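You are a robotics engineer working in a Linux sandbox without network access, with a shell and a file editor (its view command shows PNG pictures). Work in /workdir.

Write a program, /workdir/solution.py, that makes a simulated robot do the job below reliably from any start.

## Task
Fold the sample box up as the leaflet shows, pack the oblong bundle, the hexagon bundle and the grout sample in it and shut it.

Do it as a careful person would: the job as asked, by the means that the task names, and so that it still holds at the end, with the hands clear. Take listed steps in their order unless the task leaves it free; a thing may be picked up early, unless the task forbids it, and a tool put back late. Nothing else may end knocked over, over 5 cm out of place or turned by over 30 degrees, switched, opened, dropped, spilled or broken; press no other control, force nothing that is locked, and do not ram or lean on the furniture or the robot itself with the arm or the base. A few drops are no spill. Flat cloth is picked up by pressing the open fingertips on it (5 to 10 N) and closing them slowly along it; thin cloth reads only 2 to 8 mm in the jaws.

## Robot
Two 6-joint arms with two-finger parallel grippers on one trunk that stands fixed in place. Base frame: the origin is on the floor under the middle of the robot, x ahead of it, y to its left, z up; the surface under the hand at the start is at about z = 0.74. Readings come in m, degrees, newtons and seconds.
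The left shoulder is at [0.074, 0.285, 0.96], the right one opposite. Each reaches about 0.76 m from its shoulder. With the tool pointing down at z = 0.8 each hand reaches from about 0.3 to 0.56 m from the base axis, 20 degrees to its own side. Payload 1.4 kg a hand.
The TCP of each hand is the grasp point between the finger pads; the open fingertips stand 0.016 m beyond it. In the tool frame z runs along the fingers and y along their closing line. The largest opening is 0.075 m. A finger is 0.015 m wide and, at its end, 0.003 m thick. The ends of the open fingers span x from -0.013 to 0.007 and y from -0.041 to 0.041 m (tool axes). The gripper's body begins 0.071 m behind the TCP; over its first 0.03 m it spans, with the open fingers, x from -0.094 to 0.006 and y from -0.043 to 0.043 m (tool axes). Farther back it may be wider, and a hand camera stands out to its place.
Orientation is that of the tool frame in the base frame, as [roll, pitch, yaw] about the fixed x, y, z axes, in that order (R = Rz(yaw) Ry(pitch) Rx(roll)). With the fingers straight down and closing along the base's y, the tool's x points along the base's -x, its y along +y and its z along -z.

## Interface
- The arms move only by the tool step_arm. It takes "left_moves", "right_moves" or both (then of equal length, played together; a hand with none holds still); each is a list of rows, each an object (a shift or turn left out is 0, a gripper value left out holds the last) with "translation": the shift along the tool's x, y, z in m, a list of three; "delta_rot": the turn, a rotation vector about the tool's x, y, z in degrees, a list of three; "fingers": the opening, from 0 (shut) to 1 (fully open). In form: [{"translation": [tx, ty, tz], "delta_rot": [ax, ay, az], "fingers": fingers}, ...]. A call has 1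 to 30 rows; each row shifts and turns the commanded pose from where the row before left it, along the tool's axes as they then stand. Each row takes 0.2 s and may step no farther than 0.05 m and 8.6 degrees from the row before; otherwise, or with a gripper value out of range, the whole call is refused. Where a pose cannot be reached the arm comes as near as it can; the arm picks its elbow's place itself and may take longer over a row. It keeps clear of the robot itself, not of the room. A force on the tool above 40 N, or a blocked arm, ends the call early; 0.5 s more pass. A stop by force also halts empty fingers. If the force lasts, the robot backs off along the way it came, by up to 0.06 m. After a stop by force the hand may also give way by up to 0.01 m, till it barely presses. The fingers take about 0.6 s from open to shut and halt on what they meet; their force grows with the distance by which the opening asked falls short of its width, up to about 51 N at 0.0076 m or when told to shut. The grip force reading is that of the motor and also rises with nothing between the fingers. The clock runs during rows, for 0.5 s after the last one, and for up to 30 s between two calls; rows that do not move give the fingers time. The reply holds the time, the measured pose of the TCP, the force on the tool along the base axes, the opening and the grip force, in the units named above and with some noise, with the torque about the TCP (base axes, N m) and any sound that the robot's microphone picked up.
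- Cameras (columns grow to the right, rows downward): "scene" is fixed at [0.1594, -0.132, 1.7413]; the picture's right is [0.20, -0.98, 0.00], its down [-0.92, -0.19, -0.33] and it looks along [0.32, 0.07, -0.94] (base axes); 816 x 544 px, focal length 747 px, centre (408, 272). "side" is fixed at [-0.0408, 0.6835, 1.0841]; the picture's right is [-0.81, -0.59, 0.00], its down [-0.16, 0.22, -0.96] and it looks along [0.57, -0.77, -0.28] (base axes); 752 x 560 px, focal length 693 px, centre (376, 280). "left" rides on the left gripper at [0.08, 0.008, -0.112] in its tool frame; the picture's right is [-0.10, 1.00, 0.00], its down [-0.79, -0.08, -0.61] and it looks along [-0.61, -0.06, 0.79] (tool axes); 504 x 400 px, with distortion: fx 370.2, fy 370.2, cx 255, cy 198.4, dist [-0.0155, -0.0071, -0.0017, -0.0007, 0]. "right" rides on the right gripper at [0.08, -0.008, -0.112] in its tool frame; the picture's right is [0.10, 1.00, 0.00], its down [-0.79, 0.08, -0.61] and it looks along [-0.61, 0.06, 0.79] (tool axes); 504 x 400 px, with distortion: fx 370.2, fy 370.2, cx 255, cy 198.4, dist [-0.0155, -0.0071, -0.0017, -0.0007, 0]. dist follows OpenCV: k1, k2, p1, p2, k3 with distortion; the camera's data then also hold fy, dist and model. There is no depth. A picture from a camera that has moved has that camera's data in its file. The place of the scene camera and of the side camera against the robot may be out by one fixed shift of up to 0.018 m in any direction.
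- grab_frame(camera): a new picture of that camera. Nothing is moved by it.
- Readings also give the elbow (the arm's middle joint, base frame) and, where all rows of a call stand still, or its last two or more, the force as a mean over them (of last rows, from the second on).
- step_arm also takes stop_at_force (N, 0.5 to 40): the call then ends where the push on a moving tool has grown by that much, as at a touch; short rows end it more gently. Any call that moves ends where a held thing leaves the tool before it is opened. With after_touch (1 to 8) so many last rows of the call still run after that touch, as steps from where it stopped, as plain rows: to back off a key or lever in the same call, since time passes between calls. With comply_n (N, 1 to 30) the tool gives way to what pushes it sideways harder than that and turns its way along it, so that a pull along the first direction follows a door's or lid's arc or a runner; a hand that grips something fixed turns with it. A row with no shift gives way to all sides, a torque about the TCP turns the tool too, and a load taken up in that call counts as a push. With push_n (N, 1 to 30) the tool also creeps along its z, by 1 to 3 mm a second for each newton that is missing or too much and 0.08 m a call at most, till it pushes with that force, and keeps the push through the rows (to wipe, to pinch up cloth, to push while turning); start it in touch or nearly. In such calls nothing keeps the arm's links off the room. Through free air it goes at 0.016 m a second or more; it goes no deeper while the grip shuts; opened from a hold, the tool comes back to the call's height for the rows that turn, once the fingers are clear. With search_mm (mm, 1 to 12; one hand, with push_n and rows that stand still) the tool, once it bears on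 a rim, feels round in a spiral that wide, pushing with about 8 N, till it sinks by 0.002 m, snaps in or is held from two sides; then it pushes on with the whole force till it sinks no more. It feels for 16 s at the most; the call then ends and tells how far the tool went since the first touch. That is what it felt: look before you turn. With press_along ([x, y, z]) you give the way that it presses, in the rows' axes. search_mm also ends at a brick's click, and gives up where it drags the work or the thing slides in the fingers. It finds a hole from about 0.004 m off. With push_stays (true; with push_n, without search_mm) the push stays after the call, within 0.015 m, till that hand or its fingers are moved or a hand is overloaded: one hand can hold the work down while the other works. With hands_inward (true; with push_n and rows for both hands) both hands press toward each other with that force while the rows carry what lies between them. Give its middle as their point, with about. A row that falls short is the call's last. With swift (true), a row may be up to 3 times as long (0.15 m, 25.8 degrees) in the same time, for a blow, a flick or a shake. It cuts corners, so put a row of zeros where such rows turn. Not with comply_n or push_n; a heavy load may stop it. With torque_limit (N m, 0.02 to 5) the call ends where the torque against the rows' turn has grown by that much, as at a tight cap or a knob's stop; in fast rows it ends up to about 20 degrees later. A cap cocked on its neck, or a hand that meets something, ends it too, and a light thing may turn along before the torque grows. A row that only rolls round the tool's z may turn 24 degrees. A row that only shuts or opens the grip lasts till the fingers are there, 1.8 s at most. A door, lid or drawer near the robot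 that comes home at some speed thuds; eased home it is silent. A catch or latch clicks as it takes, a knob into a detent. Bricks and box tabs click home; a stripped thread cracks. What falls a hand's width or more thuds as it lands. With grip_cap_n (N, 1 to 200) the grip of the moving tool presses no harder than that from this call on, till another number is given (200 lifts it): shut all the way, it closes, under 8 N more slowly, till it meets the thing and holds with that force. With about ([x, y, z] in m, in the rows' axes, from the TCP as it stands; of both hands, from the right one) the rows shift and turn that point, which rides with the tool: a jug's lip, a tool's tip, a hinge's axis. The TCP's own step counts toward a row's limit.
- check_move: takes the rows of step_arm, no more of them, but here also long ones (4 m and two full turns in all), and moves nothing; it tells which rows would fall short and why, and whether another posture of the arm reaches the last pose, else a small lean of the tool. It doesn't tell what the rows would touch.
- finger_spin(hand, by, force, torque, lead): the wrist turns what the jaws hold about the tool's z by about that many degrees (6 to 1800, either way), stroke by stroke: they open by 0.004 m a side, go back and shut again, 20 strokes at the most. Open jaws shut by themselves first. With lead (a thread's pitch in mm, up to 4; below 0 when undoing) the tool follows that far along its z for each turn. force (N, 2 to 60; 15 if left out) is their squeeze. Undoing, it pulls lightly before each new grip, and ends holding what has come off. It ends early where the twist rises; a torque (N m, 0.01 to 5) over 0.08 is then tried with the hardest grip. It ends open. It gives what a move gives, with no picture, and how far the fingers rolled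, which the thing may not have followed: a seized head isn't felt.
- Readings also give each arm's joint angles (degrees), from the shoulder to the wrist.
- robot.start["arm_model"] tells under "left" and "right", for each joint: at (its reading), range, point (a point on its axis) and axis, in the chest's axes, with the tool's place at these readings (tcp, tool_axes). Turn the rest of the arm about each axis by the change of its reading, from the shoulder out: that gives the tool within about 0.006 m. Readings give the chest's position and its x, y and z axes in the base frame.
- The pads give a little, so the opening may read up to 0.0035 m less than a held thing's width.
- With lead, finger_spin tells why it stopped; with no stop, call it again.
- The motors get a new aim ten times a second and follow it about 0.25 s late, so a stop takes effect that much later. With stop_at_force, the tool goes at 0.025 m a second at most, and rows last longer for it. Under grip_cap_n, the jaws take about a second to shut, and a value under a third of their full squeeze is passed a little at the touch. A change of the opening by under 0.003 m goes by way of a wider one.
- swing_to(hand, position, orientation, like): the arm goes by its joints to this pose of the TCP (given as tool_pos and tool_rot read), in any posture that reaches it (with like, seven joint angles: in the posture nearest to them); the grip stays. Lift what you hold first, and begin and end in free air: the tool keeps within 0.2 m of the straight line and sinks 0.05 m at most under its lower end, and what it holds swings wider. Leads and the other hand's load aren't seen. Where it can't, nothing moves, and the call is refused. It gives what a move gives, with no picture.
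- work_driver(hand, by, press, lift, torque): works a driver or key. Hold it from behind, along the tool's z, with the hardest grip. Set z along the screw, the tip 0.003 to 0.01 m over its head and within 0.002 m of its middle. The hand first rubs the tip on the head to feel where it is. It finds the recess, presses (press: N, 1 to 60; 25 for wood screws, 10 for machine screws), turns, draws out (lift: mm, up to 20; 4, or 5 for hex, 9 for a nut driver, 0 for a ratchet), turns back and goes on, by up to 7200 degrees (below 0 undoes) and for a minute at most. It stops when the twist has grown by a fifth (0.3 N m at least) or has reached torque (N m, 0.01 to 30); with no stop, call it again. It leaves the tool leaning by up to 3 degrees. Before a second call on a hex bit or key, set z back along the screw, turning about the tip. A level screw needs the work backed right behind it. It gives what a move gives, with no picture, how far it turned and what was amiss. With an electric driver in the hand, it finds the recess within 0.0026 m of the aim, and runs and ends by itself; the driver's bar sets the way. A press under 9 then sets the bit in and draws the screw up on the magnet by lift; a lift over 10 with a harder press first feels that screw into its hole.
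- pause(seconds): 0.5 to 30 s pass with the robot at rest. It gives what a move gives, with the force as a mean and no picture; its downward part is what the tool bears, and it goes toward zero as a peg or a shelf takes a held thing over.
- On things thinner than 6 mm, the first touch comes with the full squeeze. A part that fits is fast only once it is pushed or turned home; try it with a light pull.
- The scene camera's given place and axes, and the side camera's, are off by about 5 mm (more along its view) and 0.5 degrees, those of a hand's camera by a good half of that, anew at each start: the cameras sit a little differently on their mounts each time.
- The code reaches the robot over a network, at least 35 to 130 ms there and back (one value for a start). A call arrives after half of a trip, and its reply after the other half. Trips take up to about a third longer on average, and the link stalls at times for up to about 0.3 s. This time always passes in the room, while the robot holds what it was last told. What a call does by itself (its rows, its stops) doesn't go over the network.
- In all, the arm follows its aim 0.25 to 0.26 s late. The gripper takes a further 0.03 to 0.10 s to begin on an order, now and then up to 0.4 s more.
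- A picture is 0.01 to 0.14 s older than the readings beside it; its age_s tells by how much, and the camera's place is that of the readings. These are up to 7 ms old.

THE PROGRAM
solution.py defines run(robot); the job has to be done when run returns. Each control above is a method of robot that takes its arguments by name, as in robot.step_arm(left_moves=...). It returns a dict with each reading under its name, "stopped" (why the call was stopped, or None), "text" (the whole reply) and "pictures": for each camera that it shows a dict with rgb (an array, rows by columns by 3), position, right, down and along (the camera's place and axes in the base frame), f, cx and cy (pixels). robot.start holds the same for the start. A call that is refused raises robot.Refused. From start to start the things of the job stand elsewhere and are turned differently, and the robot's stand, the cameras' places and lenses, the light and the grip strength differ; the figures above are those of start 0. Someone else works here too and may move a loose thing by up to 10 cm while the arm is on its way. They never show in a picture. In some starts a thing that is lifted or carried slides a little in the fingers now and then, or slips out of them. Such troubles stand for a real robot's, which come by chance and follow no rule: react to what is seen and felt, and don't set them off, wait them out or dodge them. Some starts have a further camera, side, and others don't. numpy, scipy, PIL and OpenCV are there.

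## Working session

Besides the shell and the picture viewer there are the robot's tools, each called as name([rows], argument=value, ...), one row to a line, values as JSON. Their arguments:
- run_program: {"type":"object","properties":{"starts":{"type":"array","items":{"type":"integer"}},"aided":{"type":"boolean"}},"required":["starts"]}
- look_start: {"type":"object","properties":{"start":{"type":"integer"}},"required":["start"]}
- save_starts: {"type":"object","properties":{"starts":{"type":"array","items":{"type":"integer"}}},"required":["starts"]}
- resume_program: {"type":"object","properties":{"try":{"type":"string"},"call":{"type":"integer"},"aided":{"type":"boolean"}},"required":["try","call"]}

Start 0 reads:
time_s: 0.0
left_tool_pos: [0.2741, 0.0314, 0.9524]
left_tool_rot: [-179.7, 1.2, 179.7]
left_force: [0.0, 1.0, 0.7]
left_wrist_torque: [-0.03, -0.05, -0.04]
left_width: 0.0749
left_finger_force: 0.1
left_joint angles: [46.4, 21.4, 0.0, 85.1, 72.5, 90.7, 46.2]
left_elbow: [0.1361, 0.2185, 1.2084]
right_tool_pos: [0.3142, -0.238, 0.9995]
right_tool_rot: [179.2, 0.2, 180.0]
right_force: [0.3, -0.7, -0.8]
right_wrist_torque: [-0.03, 0.0, 0.02]
right_width: 0.075
right_finger_force: 0.2
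right_joint angles: [11.4, 6.9, 0.0, 92.8, 80.0, 89.3, 11.4]
right_elbow: [0.1083, -0.2908, 1.222]
chest position: [0.0002, -0.0, 0.9599]
chest axes: [[1.0, 0.0, 0.0], [0.0, 1.0, 0.0], [0.0, 0.0, 1.0]]
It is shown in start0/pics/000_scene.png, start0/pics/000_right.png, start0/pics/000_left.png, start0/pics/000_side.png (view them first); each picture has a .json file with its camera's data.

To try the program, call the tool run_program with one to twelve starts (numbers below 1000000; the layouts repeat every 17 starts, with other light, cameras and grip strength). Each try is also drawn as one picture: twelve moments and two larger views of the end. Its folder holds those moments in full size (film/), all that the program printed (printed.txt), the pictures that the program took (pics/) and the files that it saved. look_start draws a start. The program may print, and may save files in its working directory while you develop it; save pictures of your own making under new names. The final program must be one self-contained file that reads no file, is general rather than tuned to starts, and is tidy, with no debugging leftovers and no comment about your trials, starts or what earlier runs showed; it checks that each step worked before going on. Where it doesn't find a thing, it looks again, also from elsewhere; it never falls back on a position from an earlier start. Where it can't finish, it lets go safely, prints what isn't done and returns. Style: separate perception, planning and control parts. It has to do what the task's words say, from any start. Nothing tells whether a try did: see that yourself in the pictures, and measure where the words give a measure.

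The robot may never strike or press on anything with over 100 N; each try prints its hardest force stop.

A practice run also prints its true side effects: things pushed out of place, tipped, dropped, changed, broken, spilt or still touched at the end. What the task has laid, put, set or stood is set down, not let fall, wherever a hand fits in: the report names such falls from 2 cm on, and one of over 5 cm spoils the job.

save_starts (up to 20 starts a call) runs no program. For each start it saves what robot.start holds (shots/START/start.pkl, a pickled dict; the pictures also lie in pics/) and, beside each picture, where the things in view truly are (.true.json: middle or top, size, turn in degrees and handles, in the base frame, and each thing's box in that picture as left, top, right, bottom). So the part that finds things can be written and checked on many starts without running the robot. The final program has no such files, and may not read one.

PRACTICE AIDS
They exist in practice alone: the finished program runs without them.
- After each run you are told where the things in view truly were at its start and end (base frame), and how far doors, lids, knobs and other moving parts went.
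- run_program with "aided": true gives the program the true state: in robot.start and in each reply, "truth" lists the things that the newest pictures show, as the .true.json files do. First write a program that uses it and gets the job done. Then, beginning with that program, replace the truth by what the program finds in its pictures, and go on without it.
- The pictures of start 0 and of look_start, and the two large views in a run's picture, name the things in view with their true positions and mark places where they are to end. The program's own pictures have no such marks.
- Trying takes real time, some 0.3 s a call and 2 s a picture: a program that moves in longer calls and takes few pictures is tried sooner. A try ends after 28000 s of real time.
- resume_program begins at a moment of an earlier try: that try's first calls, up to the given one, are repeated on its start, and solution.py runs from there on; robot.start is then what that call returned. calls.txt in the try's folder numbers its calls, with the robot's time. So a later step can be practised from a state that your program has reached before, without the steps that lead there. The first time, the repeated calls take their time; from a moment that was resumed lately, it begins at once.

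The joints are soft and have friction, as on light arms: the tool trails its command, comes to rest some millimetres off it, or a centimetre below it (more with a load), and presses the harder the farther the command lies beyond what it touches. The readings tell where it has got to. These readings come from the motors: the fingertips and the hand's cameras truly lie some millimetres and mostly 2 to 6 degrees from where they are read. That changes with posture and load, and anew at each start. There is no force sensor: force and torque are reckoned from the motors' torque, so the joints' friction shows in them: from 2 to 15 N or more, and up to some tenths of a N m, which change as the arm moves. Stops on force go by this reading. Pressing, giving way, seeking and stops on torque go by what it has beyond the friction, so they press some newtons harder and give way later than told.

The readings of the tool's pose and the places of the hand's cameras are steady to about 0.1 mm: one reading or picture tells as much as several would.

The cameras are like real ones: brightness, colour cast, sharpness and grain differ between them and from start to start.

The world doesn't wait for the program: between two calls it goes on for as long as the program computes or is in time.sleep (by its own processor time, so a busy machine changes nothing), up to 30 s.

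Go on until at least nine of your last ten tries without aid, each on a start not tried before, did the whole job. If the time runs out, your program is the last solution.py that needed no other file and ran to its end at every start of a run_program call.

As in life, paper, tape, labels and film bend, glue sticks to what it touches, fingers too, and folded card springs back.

```bash
cd /workdir; ls -laR . | head -60; cat start0/pics/*.json; nproc; free -g; python3 -V; pip list 2>/dev/null
```

```text
.:
total 16
drwxr-xr-x  4 agent agent 4096 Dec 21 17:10 .
drwxr-xr-x 22 root  root  4096 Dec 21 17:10 ..
drwxr-xr-x  2 agent agent 4096 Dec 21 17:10 pics
drwxr-xr-x  3 agent agent 4096 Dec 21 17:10 start0

./pics:
total 8
drwxr-xr-x 2 agent agent 4096 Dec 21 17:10 .
drwxr-xr-x 4 agent agent 4096 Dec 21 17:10 ..

./start0:
total 12
drwxr-xr-x 3 agent agent 4096 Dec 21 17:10 .
drwxr-xr-x 4 agent agent 4096 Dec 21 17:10 ..
drwxr-xr-x 2 agent agent 4096 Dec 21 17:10 pics

./start0/pics:
total 1608
drwxr-xr-x 2 agent agent   4096 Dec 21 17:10 .
drwxr-xr-x 3 agent agent   4096 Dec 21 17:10 ..
-rw-r--r-- 1 agent agent    281 Jan  1  1970 000_left.json
-rw-r--r-- 1 agent agent 263249 Jan  1  1970 000_left.png
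-rw-r--r-- 1 agent agent    280 Jan  1  1970 000_right.json
-rw-r--r-- 1 agent agent 246525 Jan  1  1970 000_right.png
-rw-r--r-- 1 agent agent    197 Jan  1  1970 000_scene.json
-rw-r--r-- 1 agent agent 583103 Jan  1  1970 000_scene.png
-rw-r--r-- 1 agent agent    197 Jan  1  1970 000_side.json
-rw-r--r-- 1 agent agent 519550 Jan  1  1970 000_side.png
{"position": [0.1922, 0.0409, 1.0626], "right": [0.1029, 0.9947, -0.0022], "down": [0.7745, -0.0787, 0.6277], "along": [0.6242, -0.0663, -0.7785], "f": 370.2, "cx": 255.0, "cy": 198.4, "fy": 370.2, "dist": [-0.0155, -0.0071, -0.0017, -0.0007, 0], "model": "radial", "age_s": 0.132}{"position": [0.2336, -0.2473, 1.1107], "right": [-0.0964, 0.9952, 0.0134], "down": [0.7854, 0.0678, 0.6153], "along": [0.6115, 0.0698, -0.7881], "f": 370.2, "cx": 255.0, "cy": 198.4, "fy": 370.2, "dist": [-0.0155, -0.0071, -0.0017, -0.0007, 0], "model": "radial", "age_s": 0.104}{"position": [0.1594, -0.132, 1.7413], "right": [0.2045, -0.9789, 0.0], "down": [-0.9248, -0.1932, -0.3278], "along": [0.3209, 0.067, -0.9447], "f": 747.3, "cx": 408.0, "cy": 272.0, "age_s": 0.122}{"position": [-0.0408, 0.6835, 1.0841], "right": [-0.8059, -0.592, 0.0], "down": [-0.1638, 0.223, -0.961], "along": [0.5689, -0.7745, -0.2766], "f": 692.9, "cx": 376.0, "cy": 280.0, "age_s": 0.114}2
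               total        used        free      shared  buff/cache   available
Mem:               3           0           3           0           0           3
Swap:              0           0           0
Python 3.13.15
```

View /workdir/start0/pics/000_scene.png

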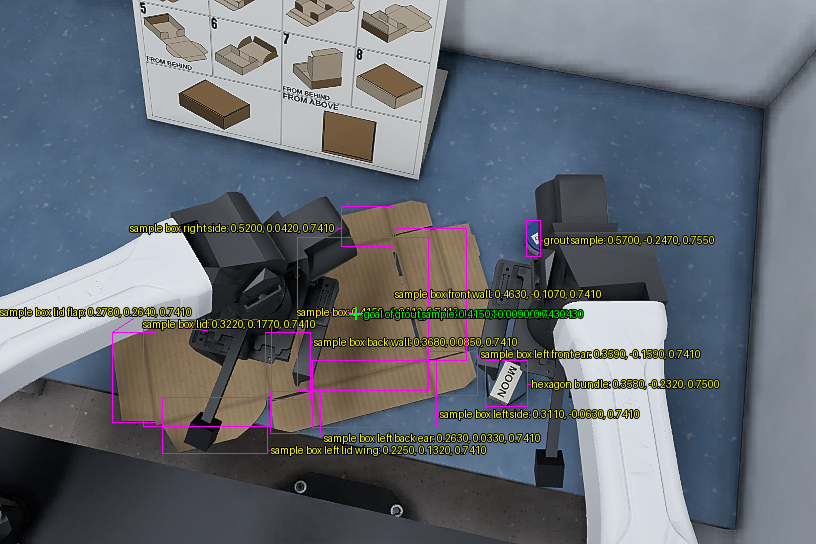

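View /workdir/start0/pics/000_side.png

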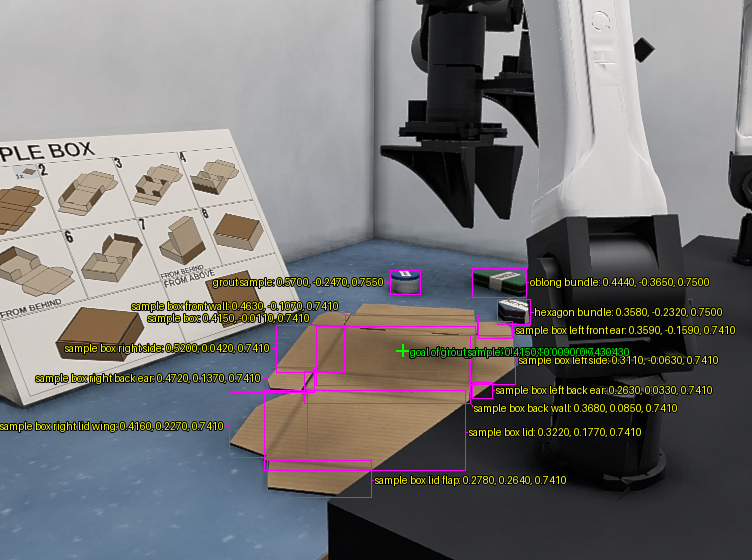

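View /workdir/start0/pics/000_left.png

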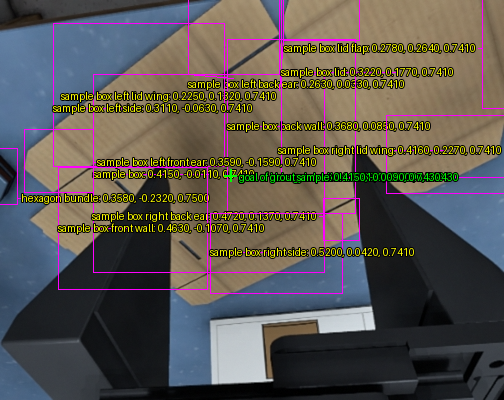

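View /workdir/start0/pics/000_right.png

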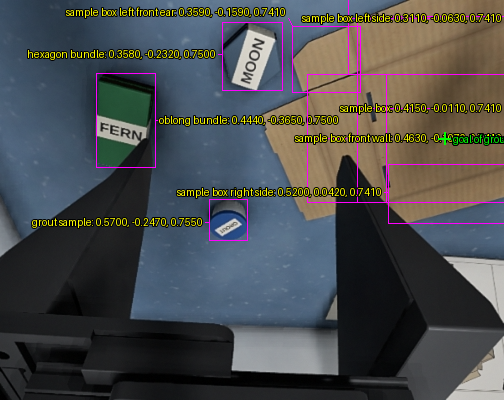

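save_starts(starts=[0,1,2,3,4,5,6,7,8,9,10,11,12,13,14,15,16])

```text
shots/0: start.pkl, pics/000_scene.true.json, pics/000_right.true.json, pics/000_left.true.json, pics/000_side.true.json
shots/1: start.pkl, pics/000_scene.true.json, pics/000_right.true.json, pics/000_left.true.json, pics/000_side.true.json
shots/2: start.pkl, pics/000_scene.true.json, pics/000_right.true.json, pics/000_left.true.json, pics/000_side.true.json
shots/3: start.pkl, pics/000_scene.true.json, pics/000_right.true.json, pics/000_left.true.json, pics/000_side.true.json
shots/4: start.pkl, pics/000_scene.true.json, pics/000_right.true.json, pics/000_left.true.json, pics/000_side.true.json
shots/5: start.pkl, pics/000_scene.true.json, pics/000_right.true.json, pics/000_left.true.json, pics/000_side.true.json
shots/6: start.pkl, pics/000_scene.true.json, pics/000_right.true.json, pics/000_left.true.json, pics/000_side.true.json
shots/7: start.pkl, pics/000_scene.true.json, pics/000_right.true.json, pics/000_left.true.json, pics/000_side.true.json
shots/8: start.pkl, pics/000_scene.true.json, pics/000_right.true.json, pics/000_left.true.json, pics/000_side.true.json
shots/9: start.pkl, pics/000_scene.true.json, pics/000_right.true.json, pics/000_left.true.json, pics/000_side.true.json
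shots/10: start.pkl, pics/000_scene.true.json, pics/000_right.true.json, pics/000_left.true.json, pics/000_side.true.json
shots/11: start.pkl, pics/000_scene.true.json, pics/000_right.true.json, pics/000_left.true.json, pics/000_side.true.json
shots/12: start.pkl, pics/000_scene.true.json, pics/000_right.true.json, pics/000_left.true.json, pics/000_side.true.json
shots/13: start.pkl, pics/000_scene.true.json, pics/000_right.true.json, pics/000_left.true.json, pics/000_side.true.json
shots/14: start.pkl, pics/000_scene.true.json, pics/000_right.true.json, pics/000_left.true.json, pics/000_side.true.json
shots/15: start.pkl, pics/000_scene.true.json, pics/000_right.true.json, pics/000_left.true.json, pics/000_side.true.json
shots/16: start.pkl, pics/000_scene.true.json, pics/000_right.true.json, pics/000_left.true.json, pics/000_side.true.json
```

```bash
cd /workdir; ls -R shots/0 shots/1; cat shots/0/pics/000_scene.true.json; echo; python3 -c "
import pickle
d=pickle.load(open('shots/0/start.pkl','rb'))
for k,v in d.items():
    if k=='pictures':
        for c,p in v.items(): print(c,{a:(b.shape if hasattr(b,'shape') else b) for a,b in p.items()})
    else: print(k,repr(v))
"; python3 -c "import numpy,scipy,cv2,PIL;print(numpy.__version__,scipy.__version__,cv2.__version__,PIL.__version__)"; python3 -c "import matplotlib"; python3 -c "import mujoco"
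```

```text
shots/0:
pics
start.pkl

shots/0/pics:
000_left.json
000_left.png
000_left.true.json
000_right.json
000_right.png
000_right.true.json
000_scene.json
000_scene.png
000_scene.true.json
000_side.json
000_side.png
000_side.true.json

shots/1:
pics
start.pkl

shots/1/pics:
000_left.json
000_left.png
000_left.true.json
000_right.json
000_right.png
000_right.true.json
000_scene.json
000_scene.png
000_scene.true.json
000_side.json
000_side.png
000_side.true.json
{"time_s": 0.0, "things": [{"name": "sample box", "centre": [0.415, -0.011, 0.741], "size": [0.183, 0.163, 0.003], "yaw": 27.0, "tilt": 0, "foot_top_z": [0.74, 0.743], "box": [297, 237, 428, 390]}, {"name": "oblong bundle", "centre": [0.444, -0.365, 0.75], "size": [0.102, 0.051, 0.021], "yaw": -12.0, "tilt": 0, "foot_top_z": [0.74, 0.761]}, {"name": "sample box inside", "top": [0.415, -0.009, 0.743], "size": [0.156, 0.126], "yaw": 27.0}, {"name": "hexagon bundle", "centre": [0.358, -0.232, 0.75], "size": [0.059, 0.051, 0.021], "yaw": 76.0, "tilt": 0, "foot_top_z": [0.74, 0.761], "box": [485, 360, 527, 406]}, {"name": "grout sample", "centre": [0.57, -0.247, 0.755], "size": [0.049, 0.049, 0.03], "yaw": -47.0, "tilt": 0, "foot_top_z": [0.74, 0.77], "box": [526, 220, 540, 256]}, {"name": "sample box left back ear", "centre": [0.263, 0.033, 0.741], "handles": [[0.262, 0.057, 0.741]], "moves": "turns", "axis": [0.89, 0.45, 0.0], "pivot": [0.275, 0.007, 0.741], "now": 0.0, "shut_open": [90.0, 0.0], "box": [270, 391, 320, 433]}, {"name": "sample box back wall", "centre": [0.368, 0.085, 0.741], "moves": "turns", "axis": [0.89, 0.45, 0.0], "pivot": [0.379, 0.062, 0.741], "now": -0.0, "shut_open": [90.0, 0.0], "box": [265, 332, 310, 399]}, {"name": "sample box left lid wing", "centre": [0.225, 0.132, 0.741], "handles":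 [[0.206, 0.136, 0.741]], "moves": "turns", "axis": [-0.45, 0.89, 0.0], "pivot": [0.244, 0.138, 0.741], "now": 0.0, "shut_open": [90.0, 0.0], "box": [162, 397, 267, 453]}, {"name": "sample box left side", "centre": [0.311, -0.063, 0.741], "moves": "turns", "axis": [-0.45, 0.89, 0.0], "pivot": [0.334, -0.052, 0.741], "now": 0.0, "shut_open": [90.0, 0.0], "box": [312, 360, 436, 427]}, {"name": "sample box lid", "centre": [0.322, 0.177, 0.741], "moves": "turns", "axis": [0.89, 0.45, 0.0], "pivot": [0.356, 0.108, 0.741], "now": -0.0, "shut_open": [90.0, 0.0], "box": [143, 319, 271, 426]}, {"name": "sample box left front ear", "centre": [0.359, -0.159, 0.741], "handles": [[0.378, -0.175, 0.741]], "moves": "turns", "axis": [-0.89, -0.45, 0.0], "pivot": [0.345, -0.133, 0.741], "now": -0.0, "shut_open": [90.0, 0.0], "box": [427, 351, 477, 395]}, {"name": "sample box right back ear", "centre": [0.472, 0.137, 0.741], "handles": [[0.459, 0.155, 0.741]], "moves": "turns", "axis": [0.89, 0.45, 0.0], "pivot": [0.486, 0.112, 0.741], "now": 0.0, "shut_open": [90.0, 0.0]}, {"name": "sample box lid flap", "centre": [0.278, 0.264, 0.741], "handles": [[0.272, 0.276, 0.741]], "moves": "turns", "axis": [0.89, 0.45, 0.0], "pivot": [0.288, 0.245, 0.741], "now": 0.0, "shut_open": [90.0, 0.0], "box": [112, 332, 155, 422]}, {"name": "sample box right lid wing", "centre": [0.416, 0.227, 0.741], "handles": [[0.424, 0.245, 0.741]], "moves": "turns", "axis": [0.45, -0.89, 0.0], "pivot": [0.4, 0.216, 0.741], "now": 0.0, "shut_open": [90.0, 0.0]}, {"name": "sample box front wall", "centre": [0.463, -0.107, 0.741], "moves": "turns", "axis": [-0.89, -0.45, 0.0], "pivot": [0.452, -0.084, 0.741], "now": -0.0, "shut_open": [90.0, 0.0], "box": [395, 228, 466, 360]}, {"name": "sample box right side", "centre":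 [0.52, 0.042, 0.741], "moves": "turns", "axis": [0.45, -0.89, 0.0], "pivot": [0.497, 0.03, 0.741], "now": 0.0, "shut_open": [90.0, 0.0], "box": [341, 206, 393, 246]}]}
stopped None
text 'time_s: 0.0\nleft_tool_pos: [0.2741, 0.0314, 0.9524]\nleft_tool_rot: [-179.7, 1.2, 179.7]\nleft_force: [0.0, 1.0, 0.7]\nleft_wrist_torque: [-0.03, -0.05, -0.04]\nleft_width: 0.0749\nleft_finger_force: 0.1\nleft_joint angles: [46.4, 21.4, 0.0, 85.1, 72.5, 90.7, 46.2]\nleft_elbow: [0.1361, 0.2185, 1.2084]\nright_tool_pos: [0.3142, -0.238, 0.9995]\nright_tool_rot: [179.2, 0.2, 180.0]\nright_force: [0.3, -0.7, -0.8]\nright_wrist_torque: [-0.03, 0.0, 0.02]\nright_width: 0.075\nright_finger_force: 0.2\nright_joint angles: [11.4, 6.9, 0.0, 92.8, 80.0, 89.3, 11.4]\nright_elbow: [0.1083, -0.2908, 1.222]\nchest position: [0.0002, -0.0, 0.9599]\nchest axes: [[1.0, 0.0, 0.0], [0.0, 1.0, 0.0], [0.0, 0.0, 1.0]]'
time_s 0.0
left_tool_pos [0.2741, 0.0314, 0.9524]
left_tool_rot [-179.7, 1.2, 179.7]
left_force [0.0, 1.0, 0.7]
left_wrist_torque [-0.03, -0.05, -0.04]
left_width 0.0749
left_finger_force 0.1
left_joint angles [46.4, 21.4, 0.0, 85.1, 72.5, 90.7, 46.2]
left_elbow [0.1361, 0.2185, 1.2084]
right_tool_pos [0.3142, -0.238, 0.9995]
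right_tool_rot [179.2, 0.2, 180.0]
right_force [0.3, -0.7, -0.8]
right_wrist_torque [-0.03, 0.0, 0.02]
right_width 0.075
right_finger_force 0.2
right_joint angles [11.4, 6.9, 0.0, 92.8, 80.0, 89.3, 11.4]
right_elbow [0.1083, -0.2908, 1.222]
chest position [0.0002, -0.0, 0.9599]
chest axes [[1.0, 0.0, 0.0], [0.0, 1.0, 0.0], [0.0, 0.0, 1.0]]
scene {'position': (3,), 'right': (3,), 'down': (3,), 'along': (3,), 'f': 747.3, 'cx': 408.0, 'cy': 272.0, 'age_s': 0.122, 'rgb': (544, 816, 3)}
right {'position': (3,), 'right': (3,), 'down': (3,), 'along': (3,), 'f': 370.2, 'cx': 255.0, 'cy': 198.4, 'fy': 370.2, 'dist': (5,), 'model': 'radial', 'age_s': 0.104, 'rgb': (400, 504, 3)}
left {'position': (3,), 'right': (3,), 'down': (3,), 'along': (3,), 'f': 370.2, 'cx': 255.0, 'cy': 198.4, 'fy': 370.2, 'dist': (5,), 'model': 'radial', 'age_s': 0.132, 'rgb': (400, 504, 3)}
side {'position': (3,), 'right': (3,), 'down': (3,), 'along': (3,), 'f': 692.9, 'cx': 376.0, 'cy': 280.0, 'age_s': 0.114, 'rgb': (560, 752, 3)}
arm_model {'left': {'at': [46.45, 21.4, 0.0, 85.1, 72.49, 90.67, 46.17], 'range': [[-148.0, 173.0], [-88.0, 118.0], [0.0, 0.0], [2.0, 175.0], [-88.0, 88.0], [2.0, 178.0], [-118.0, 118.0]], 'point': [[0.06, 0.3, -0.0409], [0.0738, 0.2855, 0.0], [0.0738, 0.2855, 0.0], [0.1401, 0.2157, 0.2458], [0.3137, 0.0331, 0.2338], [0.3419, 0.0035, 0.1605], [0.3154, 0.032, 0.1245]], 'axis': [[0.0, 0.0, -1.0], [0.7247, 0.689, 0.0], [0.0, 0.0, 0.0], [0.7247, 0.689, 0.0], [0.7247, 0.689, 0.0], [0.6889, -0.7246, 0.0176], [-0.0206, 0.0047, 0.9998]], 'slides': [False, False, False, False, False, False, False], 'tcp': [0.2741, 0.0316, -0.0074], 'tool_axes': [[-0.9998, 0.0048, -0.0206], [0.0049, 1.0, -0.0046], [0.0206, -0.0047, -0.9998]]}, 'right': {'at': [11.37, 6.87, 0.0, 92.8, 79.99, 89.3, 11.41],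 'range': [[-148.0, 173.0], [-88.0, 118.0], [0.0, 0.0], [2.0, 175.0], [-88.0, 88.0], [2.0, 178.0], [-118.0, 118.0]], 'point': [[0.06, -0.3, -0.0409], [0.0796, -0.296, 0.0], [0.0796, -0.296, 0.0], [0.1105, -0.2898, 0.2621], [0.3572, -0.2402, 0.2801], [0.3964, -0.2323, 0.2064], [0.3578, -0.2397, 0.1708]], 'axis': [[0.0, 0.0, 1.0], [-0.1972, 0.9804, 0.0], [0.0, 0.0, 0.0], [-0.1972, 0.9804, 0.0], [-0.1972, 0.9804, 0.0], [-0.9803, -0.1972, -0.0061], [0.0036, 0.0131, -0.9999]], 'slides': [False, False, False, False, False, False, False], 'tcp': [0.3142, -0.2379, 0.0397], 'tool_axes': [[-1.0, 0.0007, -0.0036], [0.0006, 0.9999, 0.0131], [0.0036, 0.0131, -0.9999]]}}
2.3.5 1.16.1 4.12.0 12.3.0Traceback (most recent call last):
  File "<string>", line 1, in <module>
    import matplotlib
ModuleNotFoundError: No module named 'matplotlib'
```

```bash
cd /workdir; python3 -c "import mujoco; print(mujoco.__version__)"; python3 - <<'E'
import json,pickle,numpy as np
from PIL import Image
for s in range(17):
    T={}
    for c in ['scene','left','right','side']:
        try:
            for t in json.load(open(f'shots/{s}/pics/000_{c}.true.json'))['things']: T[t['name']]=t
        except Exception as e: pass
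    d=pickle.load(open(f'shots/{s}/start.pkl','rb'))
    print(s,list(d['pictures']),d['pictures']['scene']['position'],d['pictures']['scene']['rgb'].shape,d['left_tool_pos'],d['right_tool_pos'],d['chest position'])
    for n,t in T.items():
        if 'size' in t: print('   ',n,t.get('centre',t.get('top')),t['size'],t['yaw'])
    if s==0: print(list(T))
ims=[Image.fromarray(pickle.load(open(f'shots/{s}/start.pkl','rb'))['pictures']['scene']['rgb']) for s in range(17)]
for k in range(3):
    M=Image.new('RGB',(816*2,544*3))
    for i,im in enumerate(ims[k*6:k*6+6]): M.paste(im,((i%2)*816,(i//2)*544))
    M.save(f'/tmp/m{k}.png')
E
```

```text
3.10.0
0 ['scene', 'right', 'left', 'side'] [ 0.1594 -0.132   1.7413] (544, 816, 3) [0.2741, 0.0314, 0.9524] [0.3142, -0.238, 0.9995] [0.0002, -0.0, 0.9599]
    sample box [0.415, -0.011, 0.741] [0.183, 0.163, 0.003] 27.0
    oblong bundle [0.444, -0.365, 0.75] [0.102, 0.051, 0.021] -12.0
    sample box inside [0.415, -0.009, 0.743] [0.156, 0.126] 27.0
    hexagon bundle [0.358, -0.232, 0.75] [0.059, 0.051, 0.021] 76.0
    grout sample [0.57, -0.247, 0.755] [0.049, 0.049, 0.03] -47.0
['sample box', 'oblong bundle', 'sample box inside', 'hexagon bundle', 'grout sample', 'sample box left back ear', 'sample box back wall', 'sample box left lid wing', 'sample box left side', 'sample box lid', 'sample box left front ear', 'sample box right back ear', 'sample box lid flap', 'sample box right lid wing', 'sample box front wall', 'sample box right side']
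1 ['scene', 'right', 'left', 'side'] [0.1764 0.6691 1.5334] (544, 816, 3) [0.3213, 0.0897, 0.9537] [0.3451, -0.1907, 0.953] [0.0, -0.0001, 0.9598]
    sample box [0.468, 0.131, 0.741] [0.183, 0.163, 0.003] -18.0
    oblong bundle [0.649, -0.332, 0.75] [0.102, 0.051, 0.021] 0.0
    sample box inside [0.469, 0.133, 0.743] [0.156, 0.126] -18.0
    hexagon bundle [0.409, -0.141, 0.75] [0.059, 0.051, 0.021] 158.0
    grout sample [0.619, -0.149, 0.755] [0.049, 0.049, 0.03] 9.0
2 ['scene', 'right', 'left', 'side'] [0.6609 0.0424 1.721 ] (544, 816, 3) [0.3277, 0.0788, 0.9534] [0.2955, -0.1505, 1.0103] [0.0001, 0.0001, 0.96]
    sample box [0.468, 0.097, 0.741] [0.183, 0.163, 0.003] 4.0
    oblong bundle [0.384, -0.218, 0.75] [0.102, 0.051, 0.021] -109.0
    sample box inside [0.467, 0.099, 0.743] [0.156, 0.126] 4.0
    hexagon bundle [0.684, -0.162, 0.75] [0.059, 0.051, 0.021] 31.0
    grout sample [0.3, -0.131, 0.755] [0.049, 0.049, 0.03] 171.0
3 ['scene', 'right', 'left', 'side'] [0.6781 0.1971 1.6894] (544, 816, 3) [0.2511, 0.1047, 1.0218] [0.3009, -0.1432, 0.9935] [0.0001, -0.0, 0.96]
    sample box [0.386, 0.162, 0.741] [0.183, 0.163, 0.003] 14.0
    oblong bundle [0.377, -0.187, 0.75] [0.102, 0.051, 0.021] -127.0
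    sample box inside [0.385, 0.164, 0.743] [0.156, 0.126] 14.0
    hexagon bundle [0.243, -0.056, 0.75] [0.059, 0.051, 0.021] 60.0
    grout sample [0.504, -0.123, 0.755] [0.049, 0.049, 0.03] -17.0
4 ['scene', 'right', 'left', 'side'] [0.526 0.464 2.075] (544, 816, 3) [0.3249, 0.0737, 0.9542] [0.3281, -0.2178, 0.9993] [-0.0001, -0.0001, 0.96]
    sample box [0.311, 0.165, 0.741] [0.183, 0.163, 0.003] -18.0
    oblong bundle [0.37, -0.219, 0.75] [0.102, 0.051, 0.021] 160.0
    sample box inside [0.311, 0.166, 0.743] [0.156, 0.126] -18.0
    hexagon bundle [0.319, -0.109, 0.75] [0.059, 0.051, 0.021] 167.0
    grout sample [0.614, -0.173, 0.755] [0.049, 0.049, 0.03] 133.0
    leaflet [0.615, 0.106, 0.873] [0.42, 0.193, 0.265] -85.0
5 ['scene', 'right', 'left', 'side'] [ 0.3613 -0.1257  1.7776] (544, 816, 3) [0.3066, 0.1298, 0.9888] [0.2589, -0.0833, 1.0096] [-0.0, -0.0, 0.96]
    sample box [0.359, 0.128, 0.741] [0.183, 0.163, 0.003] 54.0
    oblong bundle [0.662, 0.043, 0.75] [0.102, 0.051, 0.021] -24.0
    sample box inside [0.358, 0.129, 0.743] [0.156, 0.126] 54.0
    hexagon bundle [0.569, -0.095, 0.75] [0.059, 0.051, 0.021] 142.0
    grout sample [0.526, -0.173, 0.755] [0.049, 0.049, 0.03] 129.0
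6 ['scene', 'right', 'left', 'side'] [0.1784 0.1052 1.7575] (544, 816, 3) [0.2735, 0.0297, 0.9536] [0.3694, -0.3284, 0.9532] [-0.0002, -0.0, 0.96]
    sample box [0.405, 0.032, 0.741] [0.183, 0.163, 0.003] -18.0
    oblong bundle [0.535, -0.259, 0.75] [0.102, 0.051, 0.021] -61.0
    sample box inside [0.405, 0.033, 0.743] [0.156, 0.126] -18.0
    hexagon bundle [0.381, -0.212, 0.75] [0.059, 0.051, 0.021] -151.0
    grout sample [0.598, -0.146, 0.755] [0.049, 0.049, 0.03] 53.0
7 ['scene', 'right', 'left', 'side'] [ 0.5791 -0.1386  2.1468] (544, 816, 3) [0.324, 0.0734, 0.9542] [0.3603, -0.1641, 0.9535] [-0.0001, -0.0, 0.9601]
    sample box [0.443, 0.143, 0.741] [0.183, 0.163, 0.003] -9.0
    oblong bundle [0.386, -0.288, 0.75] [0.102, 0.051, 0.021] -101.0
    sample box inside [0.443, 0.145, 0.743] [0.156, 0.126] -9.0
    hexagon bundle [0.457, -0.166, 0.75] [0.059, 0.051, 0.021] 74.0
    grout sample [0.518, -0.301, 0.755] [0.049, 0.049, 0.03] 31.0
8 ['scene', 'right', 'left', 'side'] [0.5509 0.2326 1.7226] (544, 816, 3) [0.3236, 0.0791, 0.9529] [0.2857, -0.1728, 0.9993] [0.0003, 0.0, 0.9599]
    sample box [0.395, 0.108, 0.741] [0.183, 0.163, 0.003] 39.0
    oblong bundle [0.495, -0.144, 0.75] [0.102, 0.051, 0.021] -123.0
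    sample box inside [0.394, 0.11, 0.743] [0.156, 0.126] 39.0
    hexagon bundle [0.321, -0.141, 0.75] [0.059, 0.051, 0.021] 14.0
    grout sample [0.515, -0.251, 0.755] [0.049, 0.049, 0.03] -102.0
9 ['scene', 'right', 'left', 'side'] [0.6923 0.1653 1.7049] (544, 816, 3) [0.2739, 0.0331, 0.9527] [0.3315, -0.2148, 0.985] [-0.0002, -0.0, 0.9601]
    sample box [0.431, -0.001, 0.741] [0.183, 0.163, 0.003] 9.0
    oblong bundle [0.42, -0.293, 0.75] [0.102, 0.051, 0.021] 106.0
    sample box inside [0.43, 0.001, 0.743] [0.156, 0.126] 9.0
    hexagon bundle [0.314, -0.195, 0.75] [0.059, 0.051, 0.021] 2.0
    grout sample [0.696, -0.176, 0.755] [0.049, 0.049, 0.03] 122.0
10 ['scene', 'right', 'left', 'side'] [ 0.1313 -0.1118  1.773 ] (544, 816, 3) [0.3399, 0.2021, 0.953] [0.311, -0.1201, 0.9944] [0.0, 0.0, 0.9601]
    sample box [0.37, 0.226, 0.741] [0.183, 0.163, 0.003] 5.0
    oblong bundle [0.485, -0.237, 0.75] [0.102, 0.051, 0.021] 25.0
    sample box inside [0.369, 0.227, 0.743] [0.156, 0.126] 5.0
    hexagon bundle [0.308, -0.148, 0.75] [0.059, 0.051, 0.021] 164.0
    grout sample [0.247, 0.006, 0.755] [0.049, 0.049, 0.03] 98.0
11 ['scene', 'right', 'left', 'side'] [ 0.2138 -0.1606  1.6683] (544, 816, 3) [0.322, 0.0977, 0.9521] [0.3608, -0.1615, 0.9527] [0.0001, -0.0001, 0.9599]
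    sample box [0.436, 0.076, 0.741] [0.183, 0.163, 0.003] 16.0
    oblong bundle [0.489, -0.234, 0.75] [0.102, 0.051, 0.021] -14.0
    sample box inside [0.435, 0.078, 0.743] [0.156, 0.126] 16.0
    hexagon bundle [0.333, -0.143, 0.75] [0.059, 0.051, 0.021] 58.0
    grout sample [0.676, -0.193, 0.755] [0.049, 0.049, 0.03] -45.0
12 ['scene', 'right', 'left', 'side'] [0.6738 0.065  1.7157] (544, 816, 3) [0.3224, 0.097, 0.9526] [0.2952, -0.156, 1.0093] [-0.0002, 0.0, 0.9601]
    sample box [0.442, 0.177, 0.741] [0.183, 0.163, 0.003] 17.0
    oblong bundle [0.546, -0.121, 0.75] [0.102, 0.051, 0.021] -170.0
    sample box inside [0.441, 0.178, 0.743] [0.156, 0.126] 17.0
    hexagon bundle [0.39, -0.095, 0.75] [0.059, 0.051, 0.021] -179.0
    grout sample [0.476, -0.206, 0.755] [0.049, 0.049, 0.03] 151.0
13 ['scene', 'right', 'left', 'side'] [0.6673 0.0073 1.7326] (544, 816, 3) [0.2736, 0.0321, 0.953] [0.2886, -0.2722, 0.9751] [0.0, -0.0, 0.9599]
    sample box [0.439, -0.007, 0.741] [0.183, 0.163, 0.003] 19.0
    oblong bundle [0.417, -0.363, 0.75] [0.102, 0.051, 0.021] 164.0
    sample box inside [0.438, -0.006, 0.743] [0.156, 0.126] 19.0
    hexagon bundle [0.395, -0.261, 0.75] [0.059, 0.051, 0.021] 23.0
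    grout sample [0.685, -0.225, 0.755] [0.049, 0.049, 0.03] 172.0
14 ['scene', 'right', 'left', 'side'] [ 0.5918 -0.0684  2.1419] (544, 816, 3) [0.2728, 0.0534, 0.9497] [0.341, -0.1972, 0.9518] [0.0002, -0.0001, 0.9599]
    sample box [0.319, 0.077, 0.741] [0.183, 0.163, 0.003] -16.0
    oblong bundle [0.438, -0.375, 0.75] [0.102, 0.051, 0.021] -168.0
    sample box inside [0.319, 0.079, 0.743] [0.156, 0.126] -16.0
    hexagon bundle [0.422, -0.221, 0.75] [0.059, 0.051, 0.021] -175.0
    grout sample [0.462, -0.143, 0.755] [0.049, 0.049, 0.03] -177.0
15 ['scene', 'right', 'left', 'side'] [ 0.0906 -0.0618  1.7241] (544, 816, 3) [0.2694, 0.0581, 0.9526] [0.3064, -0.2483, 1.0124] [0.0001, 0.0, 0.9601]
    sample box [0.359, 0.051, 0.741] [0.183, 0.163, 0.003] 15.0
    oblong bundle [0.294, -0.271, 0.75] [0.102, 0.051, 0.021] -34.0
    sample box inside [0.358, 0.053, 0.743] [0.156, 0.126] 15.0
    hexagon bundle [0.466, -0.243, 0.75] [0.059, 0.051, 0.021] -144.0
    grout sample [0.249, -0.162, 0.755] [0.049, 0.049, 0.03] 117.0
16 ['scene', 'right', 'left', 'side'] [0.0261 0.0144 1.4674] (544, 816, 3) [0.3563, 0.1745, 0.9532] [0.3145, -0.1135, 0.954] [0.0001, 0.0002, 0.96]
    sample box [0.352, 0.128, 0.741] [0.183, 0.163, 0.003] 44.0
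    oblong bundle [0.527, -0.093, 0.75] [0.102, 0.051, 0.021] -17.0
    sample box inside [0.351, 0.13, 0.743] [0.156, 0.126] 44.0
    hexagon bundle [0.624, -0.027, 0.75] [0.059, 0.051, 0.021] 105.0
    grout sample [0.289, -0.089, 0.755] [0.049, 0.049, 0.03] 103.0
    leaflet [0.533, 0.324, 0.873] [0.42, 0.193, 0.265] -55.0
```

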